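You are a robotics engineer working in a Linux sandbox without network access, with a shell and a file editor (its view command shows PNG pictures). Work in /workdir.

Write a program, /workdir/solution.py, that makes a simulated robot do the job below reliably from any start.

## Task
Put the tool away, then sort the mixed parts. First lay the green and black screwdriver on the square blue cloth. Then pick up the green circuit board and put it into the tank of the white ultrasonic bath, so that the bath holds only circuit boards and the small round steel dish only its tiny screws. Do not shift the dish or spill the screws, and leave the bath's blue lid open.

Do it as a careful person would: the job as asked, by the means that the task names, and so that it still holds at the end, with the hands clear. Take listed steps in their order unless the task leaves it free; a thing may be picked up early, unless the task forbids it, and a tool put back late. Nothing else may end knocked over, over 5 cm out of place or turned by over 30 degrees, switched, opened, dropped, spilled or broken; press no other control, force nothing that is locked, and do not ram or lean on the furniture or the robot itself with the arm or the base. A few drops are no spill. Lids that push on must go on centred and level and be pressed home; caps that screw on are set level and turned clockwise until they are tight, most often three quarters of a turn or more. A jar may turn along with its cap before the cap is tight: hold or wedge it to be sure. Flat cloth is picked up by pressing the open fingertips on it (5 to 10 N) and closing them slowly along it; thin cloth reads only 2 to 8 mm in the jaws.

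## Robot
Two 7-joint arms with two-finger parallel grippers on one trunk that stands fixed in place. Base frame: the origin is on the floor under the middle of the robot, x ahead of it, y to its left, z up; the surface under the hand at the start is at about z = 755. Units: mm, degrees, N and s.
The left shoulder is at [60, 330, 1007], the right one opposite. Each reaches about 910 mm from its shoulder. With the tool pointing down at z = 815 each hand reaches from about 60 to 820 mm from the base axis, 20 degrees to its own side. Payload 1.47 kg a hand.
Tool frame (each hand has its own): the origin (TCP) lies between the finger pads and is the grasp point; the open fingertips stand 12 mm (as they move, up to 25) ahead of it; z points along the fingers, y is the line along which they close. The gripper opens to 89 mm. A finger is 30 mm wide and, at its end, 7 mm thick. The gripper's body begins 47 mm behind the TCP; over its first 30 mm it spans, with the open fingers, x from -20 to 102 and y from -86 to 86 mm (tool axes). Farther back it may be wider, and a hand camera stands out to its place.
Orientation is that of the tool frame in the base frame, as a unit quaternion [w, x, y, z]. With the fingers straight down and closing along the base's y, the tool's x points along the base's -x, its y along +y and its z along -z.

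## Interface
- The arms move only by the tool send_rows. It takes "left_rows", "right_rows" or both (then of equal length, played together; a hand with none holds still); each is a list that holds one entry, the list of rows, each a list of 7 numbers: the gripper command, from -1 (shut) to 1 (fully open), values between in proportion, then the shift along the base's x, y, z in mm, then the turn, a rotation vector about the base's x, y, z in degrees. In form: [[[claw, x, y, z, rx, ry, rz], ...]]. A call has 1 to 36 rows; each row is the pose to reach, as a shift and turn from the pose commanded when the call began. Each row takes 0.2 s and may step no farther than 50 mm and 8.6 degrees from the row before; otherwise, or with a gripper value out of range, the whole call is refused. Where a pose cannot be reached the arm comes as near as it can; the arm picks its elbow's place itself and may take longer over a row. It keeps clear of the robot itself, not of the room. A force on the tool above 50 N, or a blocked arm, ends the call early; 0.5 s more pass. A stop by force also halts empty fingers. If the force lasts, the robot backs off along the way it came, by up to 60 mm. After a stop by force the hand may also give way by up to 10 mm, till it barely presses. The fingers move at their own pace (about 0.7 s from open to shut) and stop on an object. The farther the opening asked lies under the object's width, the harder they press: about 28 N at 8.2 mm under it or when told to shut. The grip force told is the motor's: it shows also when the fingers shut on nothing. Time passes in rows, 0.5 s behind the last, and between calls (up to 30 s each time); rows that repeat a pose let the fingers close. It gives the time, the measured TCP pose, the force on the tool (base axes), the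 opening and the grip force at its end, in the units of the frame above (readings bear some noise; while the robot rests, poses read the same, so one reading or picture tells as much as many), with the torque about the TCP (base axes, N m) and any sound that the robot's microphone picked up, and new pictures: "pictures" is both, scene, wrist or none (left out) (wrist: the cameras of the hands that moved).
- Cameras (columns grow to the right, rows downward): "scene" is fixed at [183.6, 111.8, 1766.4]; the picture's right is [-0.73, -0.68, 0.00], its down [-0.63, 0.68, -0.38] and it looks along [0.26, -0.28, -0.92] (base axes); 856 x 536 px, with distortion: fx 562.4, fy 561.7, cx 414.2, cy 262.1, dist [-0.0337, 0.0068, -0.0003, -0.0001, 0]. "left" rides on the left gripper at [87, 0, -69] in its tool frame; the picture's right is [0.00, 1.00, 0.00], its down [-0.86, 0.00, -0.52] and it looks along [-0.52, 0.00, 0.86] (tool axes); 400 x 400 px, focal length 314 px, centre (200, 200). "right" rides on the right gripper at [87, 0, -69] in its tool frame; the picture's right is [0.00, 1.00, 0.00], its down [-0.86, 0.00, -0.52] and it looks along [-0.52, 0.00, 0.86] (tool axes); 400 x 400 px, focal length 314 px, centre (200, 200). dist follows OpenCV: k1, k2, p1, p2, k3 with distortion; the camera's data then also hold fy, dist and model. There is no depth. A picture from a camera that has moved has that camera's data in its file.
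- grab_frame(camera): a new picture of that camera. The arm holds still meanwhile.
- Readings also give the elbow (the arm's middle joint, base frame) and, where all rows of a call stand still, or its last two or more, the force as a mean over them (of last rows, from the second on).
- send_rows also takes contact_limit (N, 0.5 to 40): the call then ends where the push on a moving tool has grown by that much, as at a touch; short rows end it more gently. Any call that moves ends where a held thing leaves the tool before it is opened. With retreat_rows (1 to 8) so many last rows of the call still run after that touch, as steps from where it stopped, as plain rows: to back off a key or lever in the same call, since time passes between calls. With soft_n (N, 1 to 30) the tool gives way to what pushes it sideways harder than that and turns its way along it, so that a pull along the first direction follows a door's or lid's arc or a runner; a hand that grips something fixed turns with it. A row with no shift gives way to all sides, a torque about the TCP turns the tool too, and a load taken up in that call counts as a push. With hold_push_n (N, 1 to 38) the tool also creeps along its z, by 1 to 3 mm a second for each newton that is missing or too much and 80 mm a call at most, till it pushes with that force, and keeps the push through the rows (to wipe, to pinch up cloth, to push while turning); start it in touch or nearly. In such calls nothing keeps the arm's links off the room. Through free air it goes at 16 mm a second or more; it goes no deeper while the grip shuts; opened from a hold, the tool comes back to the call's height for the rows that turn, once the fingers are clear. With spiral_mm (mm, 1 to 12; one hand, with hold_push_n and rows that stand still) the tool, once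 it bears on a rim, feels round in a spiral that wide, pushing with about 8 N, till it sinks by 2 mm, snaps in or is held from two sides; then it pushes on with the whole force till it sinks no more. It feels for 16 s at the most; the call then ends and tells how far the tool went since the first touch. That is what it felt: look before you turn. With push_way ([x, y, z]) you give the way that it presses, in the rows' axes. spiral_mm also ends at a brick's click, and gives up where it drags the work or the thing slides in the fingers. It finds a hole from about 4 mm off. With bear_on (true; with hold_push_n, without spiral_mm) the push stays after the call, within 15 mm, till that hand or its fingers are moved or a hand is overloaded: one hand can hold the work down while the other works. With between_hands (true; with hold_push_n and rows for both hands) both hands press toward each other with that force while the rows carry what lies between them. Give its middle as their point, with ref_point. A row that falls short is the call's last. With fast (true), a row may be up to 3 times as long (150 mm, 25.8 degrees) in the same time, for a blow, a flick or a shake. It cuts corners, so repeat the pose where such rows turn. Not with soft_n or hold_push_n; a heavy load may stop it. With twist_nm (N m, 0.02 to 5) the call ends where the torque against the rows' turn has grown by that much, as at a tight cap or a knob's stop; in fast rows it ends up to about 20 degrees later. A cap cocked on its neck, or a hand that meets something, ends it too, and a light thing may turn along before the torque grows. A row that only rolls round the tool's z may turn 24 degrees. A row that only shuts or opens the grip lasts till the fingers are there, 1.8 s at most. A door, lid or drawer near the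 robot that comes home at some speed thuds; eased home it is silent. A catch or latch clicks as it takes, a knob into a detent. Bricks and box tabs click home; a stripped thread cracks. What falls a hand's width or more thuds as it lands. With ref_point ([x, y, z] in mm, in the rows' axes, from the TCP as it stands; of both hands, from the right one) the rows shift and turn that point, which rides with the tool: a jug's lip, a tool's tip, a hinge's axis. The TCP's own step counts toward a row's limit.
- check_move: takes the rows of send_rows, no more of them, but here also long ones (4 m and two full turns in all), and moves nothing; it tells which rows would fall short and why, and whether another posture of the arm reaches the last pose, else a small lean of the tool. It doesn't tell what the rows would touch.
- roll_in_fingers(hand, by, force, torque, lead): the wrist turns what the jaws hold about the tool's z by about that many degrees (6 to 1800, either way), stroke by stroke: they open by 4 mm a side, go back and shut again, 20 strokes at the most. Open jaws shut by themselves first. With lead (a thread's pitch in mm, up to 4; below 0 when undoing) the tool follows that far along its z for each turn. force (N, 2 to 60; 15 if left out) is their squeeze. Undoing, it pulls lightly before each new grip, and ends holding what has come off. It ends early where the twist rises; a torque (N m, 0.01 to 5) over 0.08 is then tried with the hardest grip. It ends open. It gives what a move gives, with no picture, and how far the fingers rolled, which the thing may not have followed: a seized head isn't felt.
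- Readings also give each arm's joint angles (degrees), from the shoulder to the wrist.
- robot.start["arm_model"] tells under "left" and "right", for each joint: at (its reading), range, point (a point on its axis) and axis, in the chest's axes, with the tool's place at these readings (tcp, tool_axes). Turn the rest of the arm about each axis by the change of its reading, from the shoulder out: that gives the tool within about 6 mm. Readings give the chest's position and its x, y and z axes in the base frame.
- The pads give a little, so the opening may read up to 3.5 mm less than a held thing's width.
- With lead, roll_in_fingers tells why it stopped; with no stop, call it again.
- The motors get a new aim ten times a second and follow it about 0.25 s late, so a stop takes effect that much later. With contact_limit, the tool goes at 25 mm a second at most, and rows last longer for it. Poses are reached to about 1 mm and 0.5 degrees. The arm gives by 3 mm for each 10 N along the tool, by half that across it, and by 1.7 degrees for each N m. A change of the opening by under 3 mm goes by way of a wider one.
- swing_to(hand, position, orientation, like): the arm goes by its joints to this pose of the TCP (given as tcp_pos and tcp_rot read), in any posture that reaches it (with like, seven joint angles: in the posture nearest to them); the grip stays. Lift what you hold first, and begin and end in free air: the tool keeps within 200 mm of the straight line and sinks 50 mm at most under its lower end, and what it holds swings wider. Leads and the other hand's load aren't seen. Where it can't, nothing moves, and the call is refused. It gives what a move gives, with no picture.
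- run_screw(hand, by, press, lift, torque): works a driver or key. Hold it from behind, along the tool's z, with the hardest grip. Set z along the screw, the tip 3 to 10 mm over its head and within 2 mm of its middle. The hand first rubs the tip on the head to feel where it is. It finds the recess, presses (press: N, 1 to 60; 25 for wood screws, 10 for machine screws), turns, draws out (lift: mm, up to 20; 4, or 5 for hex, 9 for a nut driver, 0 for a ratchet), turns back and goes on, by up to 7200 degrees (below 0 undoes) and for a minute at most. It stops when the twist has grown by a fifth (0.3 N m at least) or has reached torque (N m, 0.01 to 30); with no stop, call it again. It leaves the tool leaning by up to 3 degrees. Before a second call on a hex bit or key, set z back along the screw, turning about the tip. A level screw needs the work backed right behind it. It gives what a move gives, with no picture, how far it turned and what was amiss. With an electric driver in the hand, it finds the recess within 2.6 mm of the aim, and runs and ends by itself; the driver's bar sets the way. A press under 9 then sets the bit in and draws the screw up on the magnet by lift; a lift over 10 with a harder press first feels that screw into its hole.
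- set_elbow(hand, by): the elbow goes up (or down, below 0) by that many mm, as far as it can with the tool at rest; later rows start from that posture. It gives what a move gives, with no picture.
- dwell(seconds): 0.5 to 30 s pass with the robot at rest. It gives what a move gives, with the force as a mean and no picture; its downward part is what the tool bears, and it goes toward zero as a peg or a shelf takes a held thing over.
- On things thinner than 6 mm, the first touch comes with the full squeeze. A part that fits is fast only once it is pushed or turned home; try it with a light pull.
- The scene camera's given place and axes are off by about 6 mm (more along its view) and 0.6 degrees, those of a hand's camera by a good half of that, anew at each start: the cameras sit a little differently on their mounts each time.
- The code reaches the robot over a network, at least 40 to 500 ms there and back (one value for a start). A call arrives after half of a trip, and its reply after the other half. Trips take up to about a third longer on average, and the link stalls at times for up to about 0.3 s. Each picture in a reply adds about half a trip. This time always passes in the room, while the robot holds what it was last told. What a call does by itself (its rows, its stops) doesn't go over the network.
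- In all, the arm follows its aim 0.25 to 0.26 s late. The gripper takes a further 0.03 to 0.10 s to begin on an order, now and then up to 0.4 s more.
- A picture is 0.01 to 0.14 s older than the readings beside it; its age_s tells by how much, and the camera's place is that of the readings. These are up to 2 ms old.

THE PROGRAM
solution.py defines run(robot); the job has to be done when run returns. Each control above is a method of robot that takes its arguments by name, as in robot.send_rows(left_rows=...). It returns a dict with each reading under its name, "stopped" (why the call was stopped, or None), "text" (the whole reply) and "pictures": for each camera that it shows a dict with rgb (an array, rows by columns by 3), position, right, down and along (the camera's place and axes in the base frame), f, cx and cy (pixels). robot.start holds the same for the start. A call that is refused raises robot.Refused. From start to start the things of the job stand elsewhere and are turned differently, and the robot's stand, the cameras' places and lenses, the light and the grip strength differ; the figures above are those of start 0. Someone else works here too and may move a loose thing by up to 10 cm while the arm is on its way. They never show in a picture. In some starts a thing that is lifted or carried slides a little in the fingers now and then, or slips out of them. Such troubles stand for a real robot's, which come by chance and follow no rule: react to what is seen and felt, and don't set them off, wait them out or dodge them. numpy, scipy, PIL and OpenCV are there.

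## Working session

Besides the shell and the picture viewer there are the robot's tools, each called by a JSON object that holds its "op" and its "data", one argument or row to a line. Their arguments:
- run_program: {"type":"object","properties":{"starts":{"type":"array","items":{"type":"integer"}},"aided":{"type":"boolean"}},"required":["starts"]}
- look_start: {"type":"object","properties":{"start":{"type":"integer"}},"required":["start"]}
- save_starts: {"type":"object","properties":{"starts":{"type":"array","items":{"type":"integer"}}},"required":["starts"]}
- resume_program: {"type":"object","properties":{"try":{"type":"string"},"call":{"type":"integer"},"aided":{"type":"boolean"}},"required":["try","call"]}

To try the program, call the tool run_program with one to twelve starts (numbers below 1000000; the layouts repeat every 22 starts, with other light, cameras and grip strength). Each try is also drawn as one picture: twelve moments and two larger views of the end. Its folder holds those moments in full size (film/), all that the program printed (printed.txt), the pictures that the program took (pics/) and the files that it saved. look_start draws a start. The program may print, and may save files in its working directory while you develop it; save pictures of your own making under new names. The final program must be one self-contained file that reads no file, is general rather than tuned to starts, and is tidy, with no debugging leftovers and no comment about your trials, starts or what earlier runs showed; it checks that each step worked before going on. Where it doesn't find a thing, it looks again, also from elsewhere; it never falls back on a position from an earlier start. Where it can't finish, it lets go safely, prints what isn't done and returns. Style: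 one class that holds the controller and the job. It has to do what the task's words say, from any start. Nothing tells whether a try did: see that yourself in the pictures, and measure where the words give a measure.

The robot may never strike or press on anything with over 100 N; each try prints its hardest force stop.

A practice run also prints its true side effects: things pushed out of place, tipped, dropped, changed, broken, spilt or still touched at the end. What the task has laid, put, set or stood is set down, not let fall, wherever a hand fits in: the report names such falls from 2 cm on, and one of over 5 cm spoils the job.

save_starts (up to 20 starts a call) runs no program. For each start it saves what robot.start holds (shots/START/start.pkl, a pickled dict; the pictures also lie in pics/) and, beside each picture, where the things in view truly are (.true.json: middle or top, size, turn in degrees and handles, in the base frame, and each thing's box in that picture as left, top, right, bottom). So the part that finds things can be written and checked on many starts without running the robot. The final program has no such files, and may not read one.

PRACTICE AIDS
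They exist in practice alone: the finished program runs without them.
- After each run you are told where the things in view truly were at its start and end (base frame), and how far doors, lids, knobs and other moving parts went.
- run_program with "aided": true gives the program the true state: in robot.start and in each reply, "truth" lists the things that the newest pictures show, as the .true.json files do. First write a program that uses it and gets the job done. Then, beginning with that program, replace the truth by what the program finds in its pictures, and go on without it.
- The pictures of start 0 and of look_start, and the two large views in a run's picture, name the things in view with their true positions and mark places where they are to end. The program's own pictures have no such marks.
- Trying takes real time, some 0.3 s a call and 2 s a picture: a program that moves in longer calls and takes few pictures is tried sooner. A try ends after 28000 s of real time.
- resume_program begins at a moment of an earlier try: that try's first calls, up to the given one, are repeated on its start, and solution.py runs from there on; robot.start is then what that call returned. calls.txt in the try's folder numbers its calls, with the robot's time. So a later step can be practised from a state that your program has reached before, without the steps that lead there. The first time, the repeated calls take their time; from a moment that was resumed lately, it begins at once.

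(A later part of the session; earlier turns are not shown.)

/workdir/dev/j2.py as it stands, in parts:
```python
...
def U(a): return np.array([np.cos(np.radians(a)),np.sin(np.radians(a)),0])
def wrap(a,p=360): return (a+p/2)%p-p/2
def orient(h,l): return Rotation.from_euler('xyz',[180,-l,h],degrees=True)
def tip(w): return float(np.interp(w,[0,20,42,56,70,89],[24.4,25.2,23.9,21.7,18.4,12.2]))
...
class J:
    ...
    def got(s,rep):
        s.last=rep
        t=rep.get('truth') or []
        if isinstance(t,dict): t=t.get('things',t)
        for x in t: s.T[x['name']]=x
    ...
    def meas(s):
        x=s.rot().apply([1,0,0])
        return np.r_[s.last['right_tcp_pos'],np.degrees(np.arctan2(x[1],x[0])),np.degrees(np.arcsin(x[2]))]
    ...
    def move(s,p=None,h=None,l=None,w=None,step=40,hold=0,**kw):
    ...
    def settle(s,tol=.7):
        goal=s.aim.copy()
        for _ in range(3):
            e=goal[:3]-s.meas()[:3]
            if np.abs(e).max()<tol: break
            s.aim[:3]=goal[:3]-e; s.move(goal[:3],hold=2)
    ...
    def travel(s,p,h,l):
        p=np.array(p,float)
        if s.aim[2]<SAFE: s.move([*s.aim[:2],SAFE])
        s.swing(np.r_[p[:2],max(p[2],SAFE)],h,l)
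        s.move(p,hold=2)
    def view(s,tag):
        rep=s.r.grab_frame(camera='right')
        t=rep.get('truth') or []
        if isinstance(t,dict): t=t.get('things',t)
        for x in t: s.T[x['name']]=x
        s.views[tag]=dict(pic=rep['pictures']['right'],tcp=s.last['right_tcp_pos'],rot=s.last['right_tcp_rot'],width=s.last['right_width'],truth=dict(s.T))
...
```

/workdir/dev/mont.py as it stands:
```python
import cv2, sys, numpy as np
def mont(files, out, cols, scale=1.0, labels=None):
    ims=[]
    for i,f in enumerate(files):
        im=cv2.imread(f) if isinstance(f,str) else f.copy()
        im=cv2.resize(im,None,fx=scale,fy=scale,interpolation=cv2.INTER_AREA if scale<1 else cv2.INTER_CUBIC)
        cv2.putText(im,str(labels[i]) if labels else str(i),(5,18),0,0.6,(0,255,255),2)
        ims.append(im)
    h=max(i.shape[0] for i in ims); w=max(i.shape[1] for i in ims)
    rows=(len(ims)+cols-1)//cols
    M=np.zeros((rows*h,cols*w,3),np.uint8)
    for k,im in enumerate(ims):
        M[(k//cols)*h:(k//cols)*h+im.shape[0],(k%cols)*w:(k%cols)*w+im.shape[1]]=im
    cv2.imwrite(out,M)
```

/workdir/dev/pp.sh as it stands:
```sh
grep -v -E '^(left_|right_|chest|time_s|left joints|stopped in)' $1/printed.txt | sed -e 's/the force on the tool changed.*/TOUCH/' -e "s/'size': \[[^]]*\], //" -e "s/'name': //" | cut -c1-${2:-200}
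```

{"op": "resume_program", "data": {
  "try": "008_start64",
  "call": 71,
  "aided": true
}}

```text
start 64: the program ran to its end; ended at 118 s after 10 calls; force stops 0; side effects: board is still touched; picture: runs/009_start64/film.png
truly, at the start (base frame, mm): green precision screwdriver middle [495.0, -130.0, 761.0], turned -80.0 degrees; blue cleaning cloth middle [622.0, -57.0, 756.0]; green circuit board middle [482.0, 135.0, 772.0], turned 141.0 degrees; ultrasonic bath middle [800.0, 10.0, 810.0], turned -90.0 degrees; steel screw dish middle [480.0, 130.0, 763.0], turned 90.0 degrees; blue bottle cap middle [645.0, -185.0, 938.0], turned -90.0 degrees; test button middle [600.0, 240.0, 775.0], slid to -0.0 (shut 0.0, open 2.0); battery tester middle [620.0, 200.0, 782.0], turned -90.0 degrees; distilled water bottle middle [645.0, -185.0, 849.0], turned -90.0 degrees
truly, at the end (base frame, mm): green precision screwdriver middle [621.0, -55.0, 762.0], turned -45.0 degrees; blue cleaning cloth middle [621.0, -57.0, 756.0]; green circuit board middle [583.0, 50.0, 791.0], turned 90.0 degrees; ultrasonic bath middle [800.0, 10.0, 810.0], turned -90.0 degrees; bath start button middle [732.0, -45.0, 809.0], slid to -0.0 (shut 0.0, open 2.0); battery tester middle [620.0, 200.0, 782.0], turned -90.0 degrees; steel screw dish middle [480.0, 130.0, 763.0], turned 90.0 degrees; heat switch middle [722.0, 174.0, 790.0], turned to -12.0 degrees (shut -12.0, open 12.0); blue circuit board middle [800.0, 45.0, 810.0], turned 90.0 degrees; test button middle [600.0, 240.0, 775.0], slid to -0.0 (shut 0.0, open 2.0); distilled water bottle middle [645.0, -185.0, 849.0], turned -90.0 degrees; screen warming plate middle [800.0, 240.0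, 798.0], turned -90.0 degrees; blue bottle cap middle [645.0, -185.0, 938.0], turned -90.0 degrees; yellow mask brush middle [563.0, -219.0, 758.0], turned -92.0 degrees; bath lid middle [885.0, 10.0, 934.0], turned to 105.0 degrees (shut 0.0, open 105.0); wireless charging pad middle [630.0, 350.0, 770.0], turned -90.0 degrees
truly, parts that move: test button slides from 0 (shut) to 2 (open) mm: -0 at the start, -0 to -0 on the way, -0 at the end; press lid turns from 0 (shut) to 110 (open) degrees: -4 at the start, -4 to -4 on the way, -4 at the end; uv start button slides from 0 (shut) to 2 (open) mm: -0 at the start, -0 to -0 on the way, -0 at the end; bath start button slides from 0 (shut) to 2 (open) mm: -0 at the start, -0 to -0 on the way, -0 at the end; bath lid turns from 0 (shut) to 105 (open) degrees: 105 at the start, 105 to 105 on the way, 105 at the end; heat switch turns from -12 (shut) to 12 (open) degrees: -12 at the start, -12 to -12 on the way, -12 at the end; top bench pedestal drawer slides from 0 (shut) to 455 (open) mm: 0 at the start, 0 to 0 on the way, 0 at the end
108.3 [510. 146. 812.] 61.5 27.6 [-27.6  -0.3   9.1] 136.0 0 None
109.3 [522. 135. 812.] 61.5 27.8 [-27.8  -0.2   9.4] 131.0 0 None
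110.4 [534. 125. 812.] 61.5 28.2 [-27.8  -0.4   9.3] 126.0 0 None
111.6 [545. 114. 813.] 61.5 27.6 [-27.6  -0.2   9.1] 121.0 0 None
112.6 [556. 105. 813.] 61.5 28.1 [-27.9   0.5   9.9] 116.0 0 None
113.5 [568.  93. 814.] 61.8 0.0 [-27.7   0.5  21. ] 111.0 31 None
114.8 [578.  82. 813.] 61.8 28.2 [-27.    0.1  23. ] 105.0 38 None
115.8 [588.  74. 815.] 61.8 28.0 [-27.1  -0.4  23.6] 101.0 38 None
116.9 [600.  61. 814.] 61.8 28.1 [-26.7   0.1  23.3] 95.0 38 None
118.1 [610.  51. 815.] 61.8 27.8 [-27.1   0.3  23.2] 90.0 38 None
```

```bash
cd /workdir; ls runs/005_start0; tail -45 runs/005_start0/moves.txt | cut -c1-190; cat runs/007_start51/log.txt | cut -c1-150; cat runs/007_start54/log.txt | cut -c1-150
```

```text
calls.txt
film
film.png
pics
printed.txt
solution.py
x_a0.pkl
x_a0_right.png
x_a1.pkl
x_a1_right.png
x_a2.pkl
x_a2_right.png
x_a3.pkl
x_a3_right.png
x_a4.pkl
x_a4_right.png
x_a5.pkl
x_a5_right.png
x_a6.pkl
x_a6_right.png
x_t0.pkl
x_t0_right.png
x_t1.pkl
x_t1_right.png
x_t2.pkl
x_t2_right.png
x_t3.pkl
x_t3_right.png
x_u0.pkl
x_u0_right.png
x_u1.pkl
x_u1_right.png
x_u2.pkl
x_u2_right.png
x_u3.pkl
x_u3_right.png
MOVED 1 [386.0, -296.0, 761.0] [381.0, -353.0, 761.0] 45.0
   preci [ 371. -363.  781.] w 12.4 rel ([14.1, -0.2, 20.1], 171) 
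   preci [ 370. -364.  811.] w 12.4 rel ([13.9, 0.1, 20.2], 171) 
   preci [ 492. -249.  810.] w 0.0 rel ([-32.6, -45.0, 49.2], 100) stopped in row 9 (right hand): the held thing left the tool; the commanded pose is 
LOST {'name': 'green precision screwdriver', 'centre': [451.0, -286.0, 761.0], 'size': [127.0, 12.0, 12.0], 'yaw': 68.0, 'tilt': 100, 'foot_top_z': [7
   circu [450.  55. 781.] w 61.6 rel ([28.2, -0.5, 9.1], 0) 
   circu [450.  55. 796.] w 61.6 rel ([27.7, -0.3, 8.9], 0) 
[430.0, 30.0, 763.0]
   circu [577. -32. 810.] w 61.6 rel ([27.2, 0.4, 9.4], 2) 
   circu [ 653. -107.  925.] w 61.6 rel ([27.3, -0.4, 10.7], 33) 
   circu [ 747. -109.  915.] w 61.6 rel ([27.8, -0.2, 10.5], 33) 
   circu [ 764. -107.  865.] w 61.6 rel ([28.1, 0.1, 11.2], 33) 
   circu [ 763. -107.  844.] w 61.6 rel ([28.0, 0.0, 10.3], 33) stopped in row 16 (right hand): the force on the tool changed by as much as was asked;
[-0.4, -0.6, -0.6]
{'name': 'green circuit board', 'centre': [746.0, -107.0, 812.0], 'size': [62.0, 42.0, 3.0], 'yaw': 91.0, 'tilt': 3, 'foot_top_z': [809.0, 815.0]} {'n
   preci [382. -83. 780.] w 12.0 rel ([-14.1, -0.3, 19.4], 1) 
   preci [382. -83. 811.] w 12.0 rel ([-14.0, 0.2, 19.3], 1) 
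   preci [561. -97. 810.] w 12.0 rel ([-14.0, -0.0, 19.3], 1) 
   preci [562. -97. 782.] w 12.0 rel ([-13.8, -0.1, 19.7], 1) stopped in row 17 (right hand): the force on the tool changed by as much as was asked; t
rel {'name': 'green precision screwdriver', 'centre': [571.0, -109.0, 762.0], 'size': [127.0, 12.0, 12.0], 'yaw': -45.0, 'tilt': 8, 'foot_top_z': [755
rel {'name': 'green precision screwdriver', 'centre': [571.0, -109.0, 762.0], 'size': [127.0, 12.0, 12.0], 'yaw': -45.0, 'tilt': 8, 'foot_top_z': [755
   circu [450. 105. 781.] w 61.6 rel ([26.7, -0.0, 9.4], 0) 
   circu [449. 105. 796.] w 61.6 rel ([27.3, 0.1, 9.4], 0) 
[430.0, 80.0, 763.0]
   circu [579.  20. 810.] w 61.6 rel ([28.1, -0.4, 10.1], 3) 
   circu [654. -53. 925.] w 61.6 rel ([27.2, 0.2, 10.2], 31) 
   circu [750. -54. 914.] w 61.6 rel ([27.3, 0.1, 10.5], 31) 
   circu [765. -55. 866.] w 61.6 rel ([27.7, -0.2, 10.9], 31) 
   circu [764. -54. 843.] w 61.6 rel ([27.3, -0.5, 10.5], 31) stopped in row 17 (right hand): the force on the tool changed by as much as was asked; t
[-0.1, 0.0, 0.3]
{'name': 'green circuit board', 'centre': [747.0, -53.0, 812.0], 'size': [62.0, 42.0, 3.0], 'yaw': 91.0, 'tilt': 3, 'foot_top_z': [809.0, 815.0]} {'natail: cannot open 'runs/005_start0/moves.txt' for reading: No such file or directory
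```

```bash
cd /workdir; sed -n '/def run/,$p' runs/005_start0/solution.py; bash dev/pp.sh runs/005_start0 170 | tail -42; python -c "
import sys; sys.path.insert(0,'dev')
from mont import mont
f=['runs/005_start0/x_%s_right.png'%t for t in ('t0','t1','t3','u0','u1','u3')]
mont(f,'dev/m1.png',3,1.3)
"
```

```text
def run(robot):
    b=B(robot); T=b.truth()
    bd=np.array(T['green circuit board']['centre']); di=np.array(T['steel screw dish']['centre'])
    s=np.array([np.cos(np.radians(51)),np.sin(np.radians(51)),0])
    b.go('left',[330,450,1100])
    g=di+33.5*s
    b.go('right',[g[0],g[1],860],ori(51),w=80,hold=1,pictures='wrist',tag='a0')
    b.exact('right',[g[0],g[1],800],w=76,n=2)
    b.exact('right',[g[0],g[1],764+tip(62)],step=4,tol=.6,n=2)
    b.go('right',hold=1,pictures='wrist',tag='a1')
    b.go('right',w=54,hold=3,pictures='wrist',tag='a2')
    b.show('green circuit','dish')
    b.go('right',b.cmd['right'][0]+[0,0,20],step=4,pictures='wrist',tag='a3')
    b.show('green circuit','dish')
    b.go('right',[420,-70,800],ori(0),step=20,pictures='wrist',tag='a4')
    b.go('right',[420,-70,770],step=2,contact_limit=3,pictures='wrist',tag='a5')
    b.show('green circuit','dish')
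    b.go('right',w=72,hold=1,pictures='wrist',tag='a6')
    b.show('green circuit','dish')
    for k,(dz,push) in enumerate(((0,0),(0.7,0),(0,5),(-1,0))):
        b.go('right',b.cmd['right'][0]+[0,0,30],step=15,hold=1,pictures='wrist')
        c=cur(b,'green circuit board'); y=(c['yaw']+150)%180-150; c=c['centre']
        b.go('right',[c[0],c[1],800],ori(y),w=50,hold=1)
        b.exact('right',[c[0],c[1],790],n=1)
        b.go('right',b.cmd['right'][0]-[0,0,20],step=1.5,contact_limit=2)
        if push:
            b.go('right',w=30,hold=8,hold_push_n=push,pictures='wrist',tag=f't{k}')
        else:
            b.go('right',b.cmd['right'][0]+[0,0,tip(42)-tip(50)+dz],hold=1)
            b.go('right',w=30,hold=3,pictures='wrist',tag=f't{k}')
        b.show('green circuit')
        b.go('right',b.cmd['right'][0]+[0,0,10],step=3,pictures='wrist',tag=f'u{k}')
        b.show('green circuit')
        b.go('right',b.cmd['right'][0]-[0,0,9],step=3)
        b.go('right',w=54,hold=1)
right t=38.8 [390.9 -71.7 779.2] err [ 0.1 -0.1  0. ] rot 0.00 w 50.1 ff 0.1 F [0.1, 0.1, -0.9] stop None
right t=40.5 [391.3 -70.8 781.4] err [0.5 0.8 2.2] rot 0.23 w 30.0 ff 0.8 F [-0.2, 0.5, 6.1] stop None
   TRUTH {'green circuit board', 'centre': [392.0, -70.0, 756.0], 'yaw': 90.0, 'tilt': 0, 'foot_top_z': [755.0, 758.0]}
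right t=42.2 [391.2 -72.4 789.7] err [ 0.4 -0.8  0.5] rot 0.11 w 30.0 ff 0.0 F [-1.2, -0.7, 0.2] stop None
   TRUTH {'green circuit board', 'centre': [392.0, -72.0, 756.0], 'yaw': 90.0, 'tilt': 0, 'foot_top_z': [755.0, 758.0]}
right t=43.7 [391.  -70.3 782.1] err [0.2 1.3 1.9] rot 0.16 w 30.0 ff 0.1 F [0.3, -0.5, 2.3] stop None
right t=45.1 [390.4 -71.  780.7] err [-0.4  0.6  0.5] rot 0.11 w 53.5 ff 0.0 F [-0.5, 0.9, 0.5] stop None
right t=46.5 [390.8 -73.7 811.1] err [ 0.  -2.1  0.9] rot 0.11 w 53.5 ff 0.0 F [-0.9, -0.8, 0.1] stop None
right t=47.8 [390.4 -73.4 800.2] err [-0.6 -1.4  0.2] rot 0.20 w 50.0 ff 0.1 F [0.3, -0.2, -0.5] stop None
right t=49.1 [389.9 -72.8 790.6] err [-1.1 -0.8  0.6] rot 0.20 w 50.0 ff 0.1 F [-0.3, 0.2, -1.0] stop None
right t=50.5 [391.5 -71.2 790.6] err [-0.6  0.   1.2] rot 0.20 w 50.0 ff 0.1 F [0.0, 0.1, 0.9] stop None
right t=53.4 [392.3 -70.5 778. ] err [0.2 0.7 8.6] rot 0.16 w 50.0 ff 0.1 F [-0.3, -0.1, 0.3] stop stopped in row 10 (right hand): TOUCH
right t=54.6 [392.5 -70.8 779.4] err [ 0.2 -0.3 -0.4] rot 0.11 w 50.0 ff 0.0 F [0.1, -0.7, 0.1] stop None
right t=56.3 [392.2 -70.  781.5] err [-0.1  0.5  1.7] rot 0.23 w 30.6 ff 1.1 F [-2.1, -0.2, 4.0] stop None
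   TRUTH {'green circuit board', 'centre': [393.0, -71.0, 756.0], 'yaw': 90.0, 'tilt': 0, 'foot_top_z': [755.0, 758.0]}
right t=58.0 [391.5 -72.1 788.8] err [-0.8 -1.6 -1. ] rot 0.20 w 29.5 ff 0.1 F [0.2, -0.7, 0.0] stop None
   TRUTH {'green circuit board', 'centre': [393.0, -72.0, 756.0], 'yaw': 90.0, 'tilt': 0, 'foot_top_z': [755.0, 758.0]}
right t=59.6 [392.8 -71.1 782.1] err [ 0.5 -0.6  1.3] rot 0.11 w 29.8 ff 0.6 F [-1.0, -1.0, 4.8] stop None
right t=61.4 [392.8 -71.1 782.3] err [ 0.5 -0.6  1.5] rot 0.11 w 54.1 ff 0.0 F [-0.1, -0.1, 0.0] stop None
right t=62.8 [392.3 -72.3 811.9] err [ 0.  -1.8  1.1] rot 0.11 w 54.1 ff 0.1 F [0.4, 0.8, 0.1] stop None
right t=64.1 [392.2 -73.4 800.4] err [-0.8 -1.4  0.4] rot 0.20 w 50.2 ff 0.0 F [0.0, 0.7, 0.3] stop None
right t=65.4 [391.8 -72.8 790.1] err [-1.2 -0.8  0.1] rot 0.20 w 50.2 ff 0.1 F [-0.4, -0.2, 0.3] stop None
right t=66.8 [393.  -71.6 789.1] err [-1.2 -0.4 -0.8] rot 0.20 w 50.2 ff 0.1 F [0.1, -0.2, 1.2] stop None
right t=69.7 [394.8 -72.9 777.9] err [ 0.6 -1.7  8. ] rot 0.20 w 50.2 ff 0.1 F [-0.5, -0.2, 0.9] stop stopped in row 10 (right hand): TOUCH
right t=72.5 [395.1 -71.9 780.8] err [0.3 1.  2.9] rot 0.23 w 29.9 ff 1.6 F [0.4, 0.7, 4.0] stop None
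   TRUTH {'green circuit board', 'centre': [396.0, -71.0, 756.0], 'yaw': 90.0, 'tilt': 0, 'foot_top_z': [755.0, 758.0]}
right t=74.2 [394.5 -72.  789. ] err [-0.3  0.9  1.1] rot 0.00 w 30.0 ff 0.1 F [-0.3, -0.6, -0.3] stop None
   TRUTH {'green circuit board', 'centre': [396.0, -72.0, 756.0], 'yaw': 90.0, 'tilt': 0, 'foot_top_z': [755.0, 758.0]}
right t=75.7 [395.  -72.4 782. ] err [0.2 0.5 3.1] rot 0.00 w 30.0 ff 0.7 F [0.5, -1.0, 5.5] stop None
right t=77.5 [395.  -72.5 782.2] err [0.2 0.4 3.3] rot 0.11 w 54.0 ff 0.1 F [-0.4, -0.4, 0.0] stop None
right t=78.9 [393.4 -72.5 808.3] err [-1.4  0.4 -0.6] rot 0.00 w 54.0 ff 0.1 F [-0.3, -0.8, -0.4] stop None
right t=80.2 [396.6 -70.9 799.5] err [ 0.6  1.1 -0.5] rot 0.41 w 50.2 ff 0.0 F [-0.6, -0.7, 0.1] stop None
right t=81.5 [396.6 -72.2 788.1] err [ 0.6 -0.2 -1.9] rot 0.41 w 50.2 ff 0.2 F [0.4, 0.1, 0.2] stop None
right t=82.9 [395.8 -71.3 790.3] err [ 0.4  0.5 -1.6] rot 0.41 w 50.2 ff 0.0 F [0.4, 0.2, 0.6] stop None
right t=86.1 [394.8 -72.5 777.9] err [-0.6 -0.7  6. ] rot 0.36 w 50.2 ff 0.3 F [0.0, 0.1, 1.0] stop stopped in row 12 (right hand): TOUCH
right t=87.3 [395.3 -71.7 778. ] err [0.5 0.8 0. ] rot 0.11 w 50.2 ff 0.0 F [1.0, 0.3, -0.5] stop None
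right t=89.2 [395.7 -70.7 780.8] err [0.9 1.8 2.8] rot 0.23 w 30.5 ff 1.6 F [-1.5, -0.2, 5.5] stop None
   TRUTH {'green circuit board', 'centre': [397.0, -71.0, 756.0], 'yaw': 90.0, 'tilt': 0, 'foot_top_z': [755.0, 758.0]}
right t=91.0 [395.8 -71.8 787.4] err [ 1.   0.7 -0.6] rot 0.11 w 29.7 ff 0.0 F [0.0, 0.5, 0.6] stop None
   TRUTH {'green circuit board', 'centre': [396.0, -72.0, 756.0], 'yaw': 91.0, 'tilt': 0, 'foot_top_z': [755.0, 758.0]}
right t=92.5 [396.  -71.4 782.1] err [1.2 1.1 3.1] rot 0.16 w 29.7 ff 0.5 F [-0.4, -1.2, 5.6] stop None
right t=94.3 [395.8 -71.3 781.5] err [1.  1.2 2.5] rot 0.00 w 53.9 ff 0.0 F [-0.4, 0.0, -0.1] stop None
```

View /workdir/dev/m1.png

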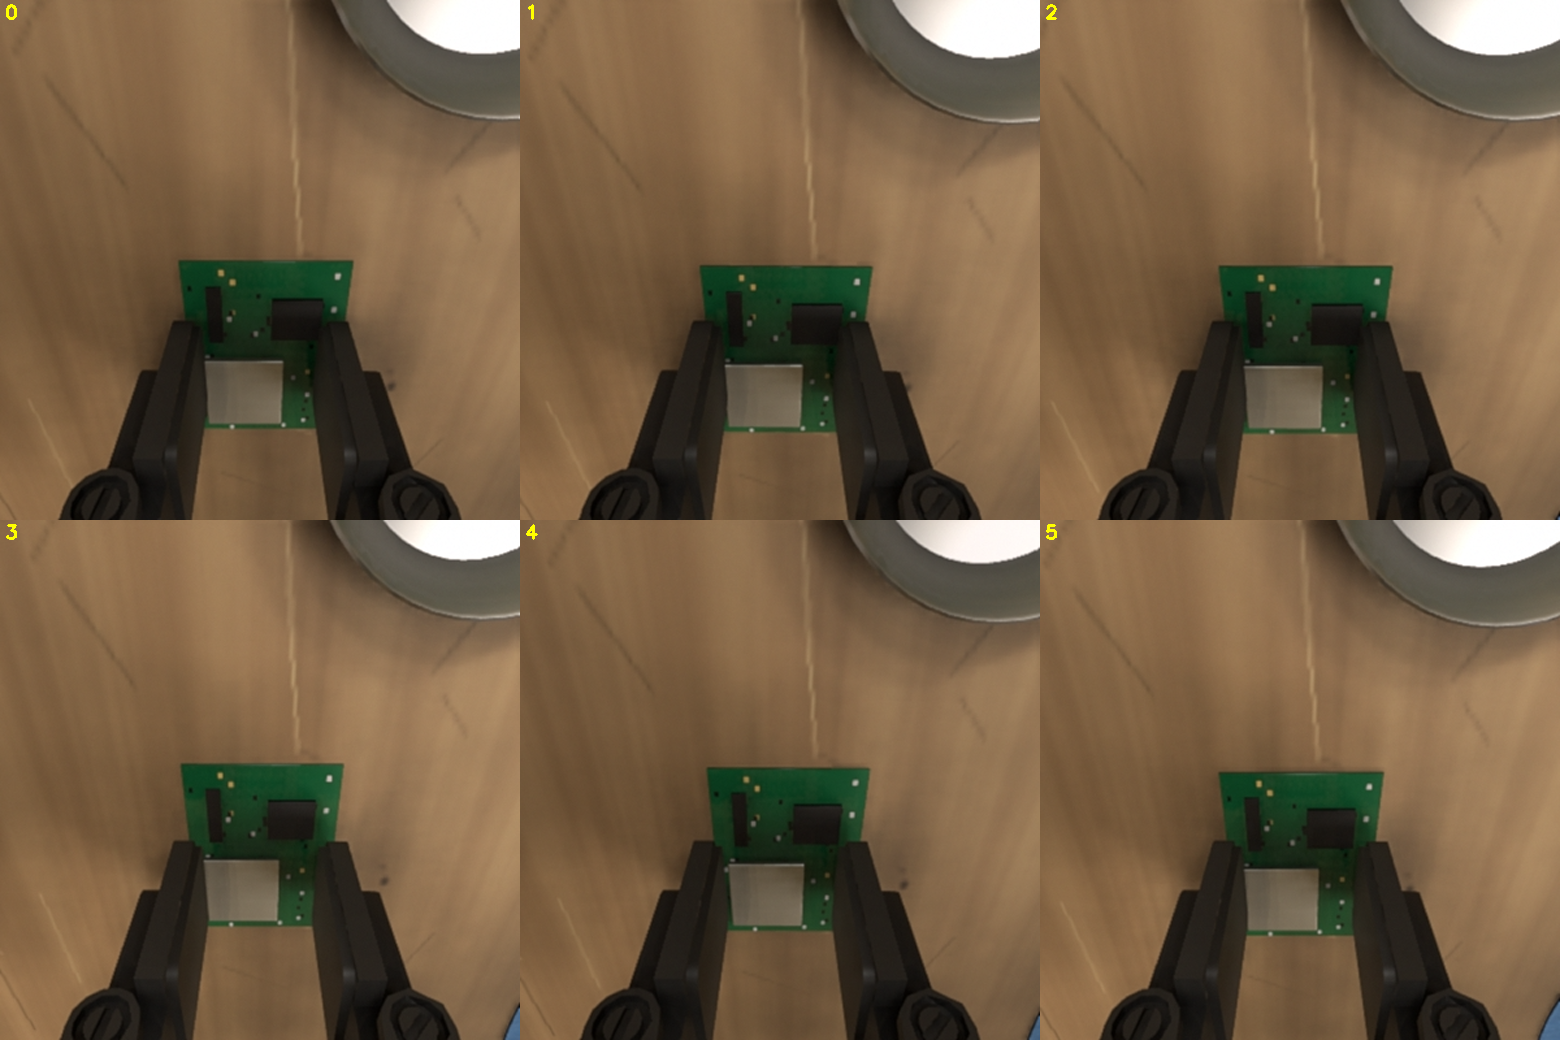

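```bash
cd /workdir; cat runs/005_start0/calls.txt | sed -n 10,22p; cat dev/j2.py > solution.py; cat >> solution.py <<'E'
def close(s,w0,w1,n,**kw):
    rows=[[float(w/44.5-1),0,0,0,0,0,0] for w in list(np.linspace(w0,w1,n))+[w1]*3]
    s.w=w1; s.got(s.r.send_rows(right_rows=[rows],pictures='wrist',**kw)); s.aim[:3]=s.meas()[:3]
def run(robot):
    s=J(robot); s.w=72
    s.move(s.aim[:3]+[0,0,40],pictures='wrist')
    s.travel([390,-70,830],0,0); s.move(pictures='wrist')
    for k,(across,w1,push,lean) in enumerate([(42,39.5,5,0),(42,38,12,0),(42,34,25,0),(62,59,12,0),(62,54,25,0),(42,38,10,25),(42,0,6,0)]):
        b=s.T[BD]; c=np.array(b['centre']); h=wrap(b['yaw']+(0 if across==42 else 90)+30,180)-30
        off=-U(h)*(tip(across)*np.sin(np.radians(lean))-(13*np.cos(np.radians(lean)) if lean else 0))
        s.move([c[0]+off[0],c[1]+off[1],800],h,lean,w=across+7,hold=2); s.settle()
        s.move(s.aim[:3]-[0,0,30],step=2,contact_limit=2); z0=s.last['right_tcp_pos'][2]
        s.move(hold=4,hold_push_n=push); z1=s.last['right_tcp_pos'][2]
        close(s,across+7,w1,24,hold_push_n=push); s.view('c%d'%k)
        out=[k,across,w1,push,lean,'z',z0,z1,s.last['right_tcp_pos'][2],'w',s.last['right_width'],'ff',s.last['right_finger_force'],'F',s.last['right_contact_force']]
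        s.move(s.aim[:3]+[0,0,16],step=2,hold=2,pictures='wrist'); b=s.T[BD]
        print(*out,'| w',s.last['right_width'],s.last['right_finger_force'],b['centre'],b['tilt'])
        if b['centre'][2]>759: s.move(s.aim[:3]-[0,0,20],step=2,contact_limit=2)
        s.move(w=across+7,hold=2); s.move([*s.aim[:2],810],pictures='wrist')
    pickle.dump(s.views,open('views.pkl','wb'))
E
```

```text
10 19.4 s send_rows
11 21.8 s send_rows
12 25.5 s send_rows
13 27.0 s send_rows
14 28.5 s send_rows
15 32.0 s send_rows
16 33.4 s send_rows
17 34.8 s send_rows
18 37.6 s send_rows
19 38.8 s send_rows
20 40.5 s send_rows
21 42.2 s send_rows
22 43.7 s send_rows
```

{"op": "resume_program", "data": {
  "try": "005_start0",
  "call": 13,
  "aided": true
}}

```text
start 0: the program ran to its end; ended at 200 s after 71 calls; force stops 0; side effects: none; picture: runs/010_start0/film.png
truly, at the start (base frame, mm): green precision screwdriver middle [310.0, -201.0, 761.0], turned 60.0 degrees; blue cleaning cloth middle [572.0, -157.0, 756.0]; green circuit board middle [432.0, 35.0, 772.0], turned 141.0 degrees; ultrasonic bath middle [750.0, -90.0, 810.0], turned -90.0 degrees; blue bottle cap middle [595.0, -285.0, 938.0], turned -90.0 degrees; steel screw dish middle [430.0, 30.0, 763.0], turned 90.0 degrees; test button middle [550.0, 140.0, 775.0], slid to -0.0 (shut 0.0, open 2.0); battery tester middle [570.0, 100.0, 782.0], turned -90.0 degrees; wireless charging pad middle [580.0, 250.0, 770.0], turned -90.0 degrees; distilled water bottle middle [595.0, -285.0, 849.0], turned -90.0 degrees; heat switch middle [672.0, 74.0, 790.0], turned to -12.0 degrees (shut -12.0, open 12.0)
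truly, at the end (base frame, mm): green precision screwdriver middle [310.0, -201.0, 761.0], turned 60.0 degrees; blue cleaning cloth middle [572.0, -157.0, 756.0]; green circuit board middle [393.0, -75.0, 756.0], turned 92.0 degrees; ultrasonic bath middle [750.0, -90.0, 810.0], turned -90.0 degrees; steel screw dish middle [430.0, 30.0, 763.0], turned 90.0 degrees; battery tester middle [570.0, 100.0, 782.0], turned -90.0 degrees; test button middle [550.0, 140.0, 775.0], slid to -0.0 (shut 0.0, open 2.0); yellow mask brush middle [513.0, -319.0, 758.0], turned -92.0 degrees; distilled water bottle middle [595.0, -285.0, 849.0], turned -90.0 degrees; bath start button middle [682.0, -145.0, 809.0], slid to -0.0 (shut 0.0, open 2.0); blue bottle cap middle [595.0, -285.0, 938.0], turned -90.0 degrees; top bench pedestal drawer middle [483.0, -130.0, 503.0], slid to 0.0 (shut 0.0, open 455.0); heat switch middle [672.0, 74.0, 790.0], turned to -12.0 degrees (shut -12.0, open 12.0); solder mask tin middle [560.0, -380.0, 764.0], turned -90.0 degrees; blue circuit board middle [750.0, -55.0, 810.0], turned 90.0 degrees; wireless charging pad middle [580.0, 250.0, 770.0], turned -90.0 degrees
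truly, parts that move: test button slides from 0 (shut) to 2 (open) mm: -0 at the start, -0 to -0 on the way, -0 at the end; heat switch turns from -12 (shut) to 12 (open) degrees: -12 at the start, -12 to -12 on the way, -12 at the end; press lid turns from 0 (shut) to 110 (open) degrees: -4 at the start, -4 to -4 on the way, -4 at the end; bath start button slides from 0 (shut) to 2 (open) mm: -0 at the start, -0 to -0 on the way, -0 at the end; top bench pedestal drawer slides from 0 (shut) to 455 (open) mm: 0 at the start, 0 to 0 on the way, 0 at the end
0 42 39.5 5 0 z 778.2 778.0 779.9 w 39.5 ff 0.1 F [-0.7, -0.1, 1.4] | w 39.5 0.0 [392.0, -70.0, 756.0] 0
1 42 38 12 0 z 778.2 778.0 779.3 w 39.8 ff 4.4 F [-2.1, -1.4, 11.7] | w 37.6 0.1 [392.0, -71.0, 756.0] 0
2 42 34 25 0 z 777.9 777.3 779.6 w 36.2 ff 9.5 F [-4.5, -3.0, 24.4] | w 34.1 0.1 [392.0, -72.0, 756.0] 0
3 62 59 12 0 z 774.1 773.5 775.8 w 60.5 ff 5.4 F [-1.7, -0.2, 12.0] | w 58.5 0.0 [391.0, -72.0, 756.0] 0
4 62 54 25 0 z 774.0 772.6 776.9 w 56.9 ff 11.4 F [-4.3, -2.2, 24.9] | w 54.3 0.0 [389.0, -72.0, 756.0] 0
5 42 38 10 25 z 782.0 781.9 783.2 w 41.1 ff 7.6 F [-0.7, 1.7, 10.3] | w 40.9 6.8 [388.0, -75.0, 766.0] 0
6 42 0 6 0 z 777.9 777.7 781.9 w 0.0 ff 22.1 F [-0.5, -0.3, 5.7] | w 0.0 6.1 [393.0, -75.0, 756.0] 0
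```

```bash
cd /workdir; cat dev/j2.py > solution.py; cat >> solution.py <<'E'
def close(s,w0,w1,n,**kw):
    rows=[[float(w/44.5-1),0,0,0,0,0,0] for w in list(np.linspace(w0,w1,n))+[w1]*3]
    s.w=w1; s.got(s.r.send_rows(right_rows=[rows],pictures='wrist',**kw)); s.aim[:3]=s.meas()[:3]
def run(robot):
    s=J(robot); s.w=72
    s.move(s.aim[:3]+[0,0,40],pictures='wrist')
    s.travel([390,-70,830],0,0); s.move(pictures='wrist')
    for k,(across,w1,push,lean,n) in enumerate([(42,38,10,15,24),(42,38,10,35,24),(42,38,10,45,24),(42,33,10,25,24),(42,33,10,35,24),(42,33,10,45,24),(42,33,5,35,8),(42,33,20,35,24),(62,58,10,35,24),(62,53,10,35,24),(42,38,4,35,24),(42,33,10,55,24)]):
        b=s.T[BD]; c=np.array(b['centre']); h=wrap(b['yaw']+(0 if across==42 else 90)+30,180)-30
        off=-U(h)*(tip(across)*np.sin(np.radians(lean))-(13*np.cos(np.radians(lean)) if lean else 0))
        s.move([c[0]+off[0],c[1]+off[1],800],h,lean,w=across+7,hold=2); s.settle()
        s.move(s.aim[:3]-[0,0,30],step=2,contact_limit=2); z0=s.last['right_tcp_pos'][2]
        s.move(hold=4,hold_push_n=push); z1=s.last['right_tcp_pos'][2]
        close(s,across+7,w1,n,hold_push_n=push); s.view('c%d'%k)
        out=[k,across,w1,push,lean,'z',z0,s.last['right_tcp_pos'][2],'w',s.last['right_width'],'ff',s.last['right_finger_force']]
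        s.move(s.aim[:3]+[0,0,16],step=2,hold=2,pictures='wrist'); b=s.T[BD]
        out+=['| w',s.last['right_width'],s.last['right_finger_force'],b['centre'][2],b['tilt']]
        if b['centre'][2]>759:
            s.view('l%d'%k)
            s.move(w=across-9,hold=3,pictures='wrist'); b=s.T[BD]; out+=['| hard',s.last['right_width'],s.last['right_finger_force'],b['centre'][2],b['tilt']]
            s.move(s.aim[:3]-[0,0,20],step=2,contact_limit=2)
        print(*out)
        s.move(w=across+7,hold=2); s.move([*s.aim[:2],810],pictures='wrist')
    pickle.dump(s.views,open('views.pkl','wb'))
E
```

```text
(no output)
```

{"op": "resume_program", "data": {
  "try": "005_start0",
  "call": 13,
  "aided": true
}}

```text
start 0: the program ran to its end; ended at 295 s after 128 calls; force stops 0; side effects: none; picture: runs/011_start0/film.png
truly, at the start (base frame, mm): green precision screwdriver middle [310.0, -201.0, 761.0], turned 60.0 degrees; blue cleaning cloth middle [572.0, -157.0, 756.0]; green circuit board middle [432.0, 35.0, 772.0], turned 141.0 degrees; ultrasonic bath middle [750.0, -90.0, 810.0], turned -90.0 degrees; blue bottle cap middle [595.0, -285.0, 938.0], turned -90.0 degrees; steel screw dish middle [430.0, 30.0, 763.0], turned 90.0 degrees; test button middle [550.0, 140.0, 775.0], slid to -0.0 (shut 0.0, open 2.0); battery tester middle [570.0, 100.0, 782.0], turned -90.0 degrees; wireless charging pad middle [580.0, 250.0, 770.0], turned -90.0 degrees; distilled water bottle middle [595.0, -285.0, 849.0], turned -90.0 degrees; heat switch middle [672.0, 74.0, 790.0], turned to -12.0 degrees (shut -12.0, open 12.0)
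truly, at the end (base frame, mm): green precision screwdriver middle [310.0, -201.0, 761.0], turned 60.0 degrees; blue cleaning cloth middle [572.0, -157.0, 756.0]; green circuit board middle [427.0, -78.0, 756.0], turned 94.0 degrees; ultrasonic bath middle [750.0, -90.0, 810.0], turned -90.0 degrees; battery tester middle [570.0, 100.0, 782.0], turned -90.0 degrees; test button middle [550.0, 140.0, 775.0], slid to -0.0 (shut 0.0, open 2.0); bath start button middle [682.0, -145.0, 809.0], slid to -0.0 (shut 0.0, open 2.0); yellow mask brush middle [513.0, -319.0, 758.0], turned -92.0 degrees; distilled water bottle middle [595.0, -285.0, 849.0], turned -90.0 degrees; heat switch middle [672.0, 74.0, 790.0], turned to -12.0 degrees (shut -12.0, open 12.0); blue bottle cap middle [595.0, -285.0, 938.0], turned -90.0 degrees; top bench pedestal drawer middle [483.0, -130.0, 503.0], slid to 0.0 (shut 0.0, open 455.0); blue circuit board middle [750.0, -55.0, 810.0], turned 90.0 degrees; solder mask tin middle [560.0, -380.0, 764.0], turned -90.0 degrees; wireless charging pad middle [580.0, 250.0, 770.0], turned -90.0 degrees; screen warming plate middle [750.0, 140.0, 798.0], turned -90.0 degrees
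truly, parts that move: test button slides from 0 (shut) to 2 (open) mm: -0 at the start, -0 to -0 on the way, -0 at the end; heat switch turns from -12 (shut) to 12 (open) degrees: -12 at the start, -12 to -12 on the way, -12 at the end; bath start button slides from 0 (shut) to 2 (open) mm: -0 at the start, -0 to -0 on the way, -0 at the end; top bench pedestal drawer slides from 0 (shut) to 455 (open) mm: 0 at the start, 0 to 0 on the way, 0 at the end; press lid turns from 0 (shut) to 110 (open) degrees: -4 at the start, -4 to -4 on the way, -4 at the end
0 42 38 10 15 z 781.2 781.7 w 44.9 ff 0.0 | w 37.7 0.1 756.0 0
1 42 38 10 35 z 782.4 784.2 w 39.0 ff 0.4 | w 37.7 0.1 756.0 0
2 42 38 10 45 z 782.3 782.4 w 48.2 ff 0.0 | w 37.8 0.1 756.0 0
3 42 33 10 25 z 782.2 783.8 w 35.2 ff 7.2 | w 32.9 0.1 756.0 0
4 42 33 10 35 z 782.6 784.3 w 33.9 ff 4.2 | w 33.0 0.1 756.0 0
5 42 33 10 45 z 782.2 783.1 w 34.9 ff 7.9 | w 32.7 0.0 756.0 0
6 42 33 5 35 z 782.6 784.9 w 36.0 ff 0.3 | w 32.9 0.0 756.0 0
7 42 33 20 35 z 782.4 783.7 w 38.2 ff 16.3 | w 32.9 0.0 756.0 0
8 62 58 10 35 z 779.2 779.3 w 67.5 ff 0.2 | w 60.7 6.5 770.0 0 | hard 54.9 0.0 756.0 0
9 62 53 10 35 z 779.0 779.4 w 67.2 ff 0.2 | w 52.1 0.1 756.0 0
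10 42 38 4 35 z 782.4 783.4 w 40.9 ff 6.5 | w 40.9 6.4 771.0 0 | hard 30.9 0.0 756.0 0
11 42 33 10 55 z 781.0 781.9 w 35.1 ff 5.6 | w 32.5 0.0 756.0 0
```

```bash
cd /workdir; cat dev/j2.py > solution.py; cat >> solution.py <<'E'
def run(robot):
    s=J(robot); s.w=72
    s.move(s.aim[:3]+[0,0,40],pictures='wrist')
    s.travel([390,-70,830],0,0); s.move(pictures='wrist')
    for k,(across,under,push,lean) in enumerate([(42,3,3,30),(42,4,3,30),(42,2,3,30),(42,3,0,30),(42,3,3,20),(42,3,3,40),(62,3,3,30),(62,3,3,40),(42,3,6,30),(42,3,3,0),(42,3,3,10),(42,5,3,30),(42,3,3,30),(42,3,0,40),(62,3,0,30),(42,3,1.5,35)]):
        b=s.T[BD]; c=np.array(b['centre']); h=wrap(b['yaw']+(0 if across==42 else 90)+30,180)-30
        off=-U(h)*(tip(across)*np.sin(np.radians(lean))-(13*np.cos(np.radians(lean)) if lean else 0))
        s.move([c[0]+off[0],c[1]+off[1],792],h,lean,w=across+5,hold=2); s.settle()
        s.move(s.aim[:3]-[0,0,25],step=2,contact_limit=2); z0=s.last['right_tcp_pos'][2]
        if push:
            s.move(hold=2,hold_push_n=push); s.aim[:3]=s.meas()[:3]
            s.move(w=across-under,hold=6,hold_push_n=push); s.aim[:3]=s.meas()[:3]
        else: s.move(w=across-under,hold=3)
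        out=[k,across,under,push,lean,'z',z0,s.last['right_tcp_pos'][2],'w',s.last['right_width'],'ff',s.last['right_finger_force'],'Fz',s.last['right_contact_force'][2]]
        s.move(s.aim[:3]+[0,0,16],step=2,hold=2,pictures='wrist'); b=s.T[BD]
        out+=['| w',s.last['right_width'],s.last['right_finger_force'],b['centre'][2],b['tilt']]
        if b['centre'][2]>759:
            s.move(s.aim[:3]+[-40,-40,0],s.aim[3]+30,step=20); s.move(s.aim[:3]+[40,40,0],s.aim[3]-30,step=20,hold=10,pictures='wrist'); b=s.T[BD]; out+=['| after',s.last['right_width'],s.last['right_finger_force'],b['centre'][2],b['tilt']]
            s.move(s.aim[:3]-[0,0,20],step=2,contact_limit=2)
        print(*out)
        s.move(w=across+7,hold=2); s.move([*s.aim[:2],800],pictures='wrist')
E
```

```text
(no output)
```

{"op": "resume_program", "data": {
  "try": "005_start0",
  "call": 13,
  "aided": true
}}

```text
start 0: the program ran to its end; ended at 374 s after 174 calls; force stops 0; side effects: none; picture: runs/012_start0/film.png
truly, at the start (base frame, mm): green precision screwdriver middle [310.0, -201.0, 761.0], turned 60.0 degrees; blue cleaning cloth middle [572.0, -157.0, 756.0]; green circuit board middle [432.0, 35.0, 772.0], turned 141.0 degrees; ultrasonic bath middle [750.0, -90.0, 810.0], turned -90.0 degrees; blue bottle cap middle [595.0, -285.0, 938.0], turned -90.0 degrees; steel screw dish middle [430.0, 30.0, 763.0], turned 90.0 degrees; test button middle [550.0, 140.0, 775.0], slid to -0.0 (shut 0.0, open 2.0); battery tester middle [570.0, 100.0, 782.0], turned -90.0 degrees; wireless charging pad middle [580.0, 250.0, 770.0], turned -90.0 degrees; distilled water bottle middle [595.0, -285.0, 849.0], turned -90.0 degrees; heat switch middle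 [672.0, 74.0, 790.0], turned to -12.0 degrees (shut -12.0, open 12.0)
truly, at the end (base frame, mm): green precision screwdriver middle [310.0, -201.0, 761.0], turned 60.0 degrees; blue cleaning cloth middle [572.0, -157.0, 756.0]; green circuit board middle [359.0, -105.0, 756.0], turned 113.0 degrees; ultrasonic bath middle [750.0, -90.0, 810.0], turned -90.0 degrees; steel screw dish middle [430.0, 30.0, 763.0], turned 90.0 degrees; yellow mask brush middle [513.0, -319.0, 758.0], turned -92.0 degrees; battery tester middle [570.0, 100.0, 782.0], turned -90.0 degrees; distilled water bottle middle [595.0, -285.0, 849.0], turned -90.0 degrees; test button middle [550.0, 140.0, 775.0], slid to -0.0 (shut 0.0, open 2.0); top bench pedestal drawer middle [483.0, -130.0, 503.0], slid to 0.0 (shut 0.0, open 455.0); bath start button middle [682.0, -145.0, 809.0], slid to -0.0 (shut 0.0, open 2.0); blue bottle cap middle [595.0, -285.0, 938.0], turned -90.0 degrees; solder mask tin middle [560.0, -380.0, 764.0], turned -90.0 degrees; heat switch middle [672.0, 74.0, 790.0], turned to -12.0 degrees (shut -12.0, open 12.0); blue circuit board middle [750.0, -55.0, 810.0], turned 90.0 degrees; press lid middle [589.0, 415.0, 790.0], turned to -4.0 degrees (shut 0.0, open 110.0)
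truly, parts that move: test button slides from 0 (shut) to 2 (open) mm: -0 at the start, -0 to -0 on the way, -0 at the end; heat switch turns from -12 (shut) to 12 (open) degrees: -12 at the start, -12 to -12 on the way, -12 at the end; bath start button slides from 0 (shut) to 2 (open) mm: -0 at the start, -0 to -0 on the way, -0 at the end; top bench pedestal drawer slides from 0 (shut) to 455 (open) mm: 0 at the start, 0 to 0 on the way, 0 at the end; press lid turns from 0 (shut) to 110 (open) degrees: -4 at the start, -4 to -4 on the way, -4 at the end
0 42 3 3 30 z 782.6 783.3 w 40.6 ff 4.1 Fz 5.0 | w 38.6 0.0 756.0 0
1 42 4 3 30 z 782.7 783.5 w 40.4 ff 5.9 Fz 5.2 | w 40.4 6.6 771.0 0 | after 40.4 5.9 769.0 0
2 42 2 3 30 z 782.7 783.6 w 41.2 ff 2.6 Fz 3.8 | w 41.2 2.7 772.0 0 | after 41.2 2.9 771.0 0
3 42 3 0 30 z 782.7 783.2 w 41.2 ff 4.9 Fz 0.8 | w 41.2 4.7 771.0 0 | after 39.2 0.0 756.0 0
4 42 3 3 20 z 782.2 782.9 w 40.8 ff 4.7 Fz 4.0 | w 40.8 3.9 771.0 0 | after 40.8 4.1 770.0 0
5 42 3 3 40 z 782.3 783.1 w 40.9 ff 4.4 Fz 2.2 | w 40.9 4.8 771.0 0 | after 38.6 0.2 756.0 0
6 62 3 3 30 z 779.4 780.8 w 60.9 ff 3.9 Fz 3.9 | w 60.9 4.0 772.0 0 | after 60.9 3.6 771.0 0
7 62 3 3 40 z 779.7 780.8 w 61.3 ff 4.8 Fz 3.3 | w 61.3 4.1 771.0 0 | after 61.3 4.2 771.0 0
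8 42 3 6 30 z 782.8 783.4 w 41.3 ff 5.8 Fz 5.4 | w 41.3 6.0 771.0 0 | after 38.6 0.0 756.0 0
9 42 3 3 0 z 778.4 779.8 w 39.1 ff 0.9 Fz 4.3 | w 39.1 0.0 756.0 0
10 42 3 3 10 z 780.5 781.3 w 40.8 ff 3.5 Fz 3.3 | w 38.8 0.1 756.0 0
11 42 5 3 30 z 782.9 783.8 w 38.6 ff 4.2 Fz 4.9 | w 36.8 0.1 756.0 0
12 42 3 3 30 z 782.7 783.5 w 40.7 ff 3.5 Fz 2.6 | w 40.7 3.6 771.0 0 | after 40.7 3.6 773.0 0
13 42 3 0 40 z 782.4 783.1 w 41.2 ff 4.1 Fz 1.8 | w 41.2 3.7 772.0 0 | after 41.1 3.7 771.0 0
14 62 3 0 30 z 779.3 780.6 w 61.3 ff 5.1 Fz 4.6 | w 61.3 4.3 771.0 0 | after 58.6 0.0 756.0 0
15 42 3 1.5 35 z 782.7 784.5 w 39.5 ff 0.1 Fz 0.1 | w 39.5 0.2 756.0 0
```

```bash
cd /workdir; cat dev/j2.py > solution.py; cat >> solution.py <<'E'
def at(c,h,l,w,side=-1):
    return np.array(c,float)-orient(h,l).apply([15*side,0,tip(w)])
def run(robot):
    s=J(robot); s.w=72
    s.move(s.aim[:3]+[0,0,40],pictures='wrist')
    s.travel([390,-70,830],0,0); s.move(pictures='wrist')
    for k,(under,lean,inset,lift,l2) in enumerate([(3,50,0,0,0),(3,58,0,0,0),(4.5,58,0,0,0),(6,58,0,0,0),(9,58,0,0,0),(3,58,24,12,-22),(3,45,24,12,-22),(4,45,24,12,-22),(3,35,24,12,-22),(3,-22,24,16,30),(3,-22,24,22,45),(4,58,24,12,-22)]):
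        b=s.T[BD]; h=wrap(b['yaw']+90+30,180)-30 if 0 else wrap(b['yaw']-60,180)+60
        side=-1 if lean>0 else 1
        c=np.array(b['centre'])+side*inset*U(h); c[2]=755
        s.move([*s.aim[:2],830]); s.move(at(c+[0,0,8],h,lean,42,side),h,lean,w=47,hold=2); s.settle()
        s.move(s.aim[:3]-[0,0,20],step=2,contact_limit=2); z0=s.last['right_tcp_pos'][2]
        s.move(hold=2,hold_push_n=3); s.aim[:3]=s.meas()[:3]
        s.move(w=42-under,hold=6,hold_push_n=3); s.aim[:3]=s.meas()[:3]
        out=[k,under,lean,inset,lift,l2,'z',z0,s.last['right_tcp_pos'][2],'w',s.last['right_width'],'ff',s.last['right_finger_force']]
        def st(t):
            b=s.T[BD]; out.extend(['|',t,s.last['right_width'],s.last['right_finger_force'],b['centre'][2],b['tilt']])
        if inset:
            s.move(s.aim[:3]+[0,0,lift],step=2,pictures='wrist'); st('up')
            c=s.aim[:3]+orient(h,lean).apply([15*side,0,tip(42)])
            ls=np.linspace(lean,l2,20)[1:]; back=orient(h,lean).inv()
            rows=[[s.w/44.5-1,*map(float,at(c,h,l,42,side)-s.aim[:3]),*map(float,(orient(h,l)*back).as_rotvec(degrees=True))] for l in ls]
            s.got(s.r.send_rows(right_rows=[rows],pictures='wrist')); s.aim=np.r_[at(c,h,l2,42,side),h,l2]; st('rock'); s.view('r%d'%k)
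            s.move(w=30,hold=2)
        s.move(s.aim[:3]+[0,0,16],step=2,hold=2,pictures='wrist'); st('lift'); b=s.T[BD]
        if b['centre'][2]>759:
            s.move(s.aim[:3]+[-40,-40,0],s.aim[3]+30,step=20); s.move(s.aim[:3]+[40,40,0],s.aim[3]-30,step=20,hold=10,pictures='wrist'); st('after')
            s.move(s.aim[:3]-[0,0,24],step=2,contact_limit=2)
        print(*out)
        s.move(w=52,hold=2); s.move([*s.aim[:2],810],pictures='wrist')
    pickle.dump(s.views,open('views.pkl','wb'))
E
```

```text
(no output)
```

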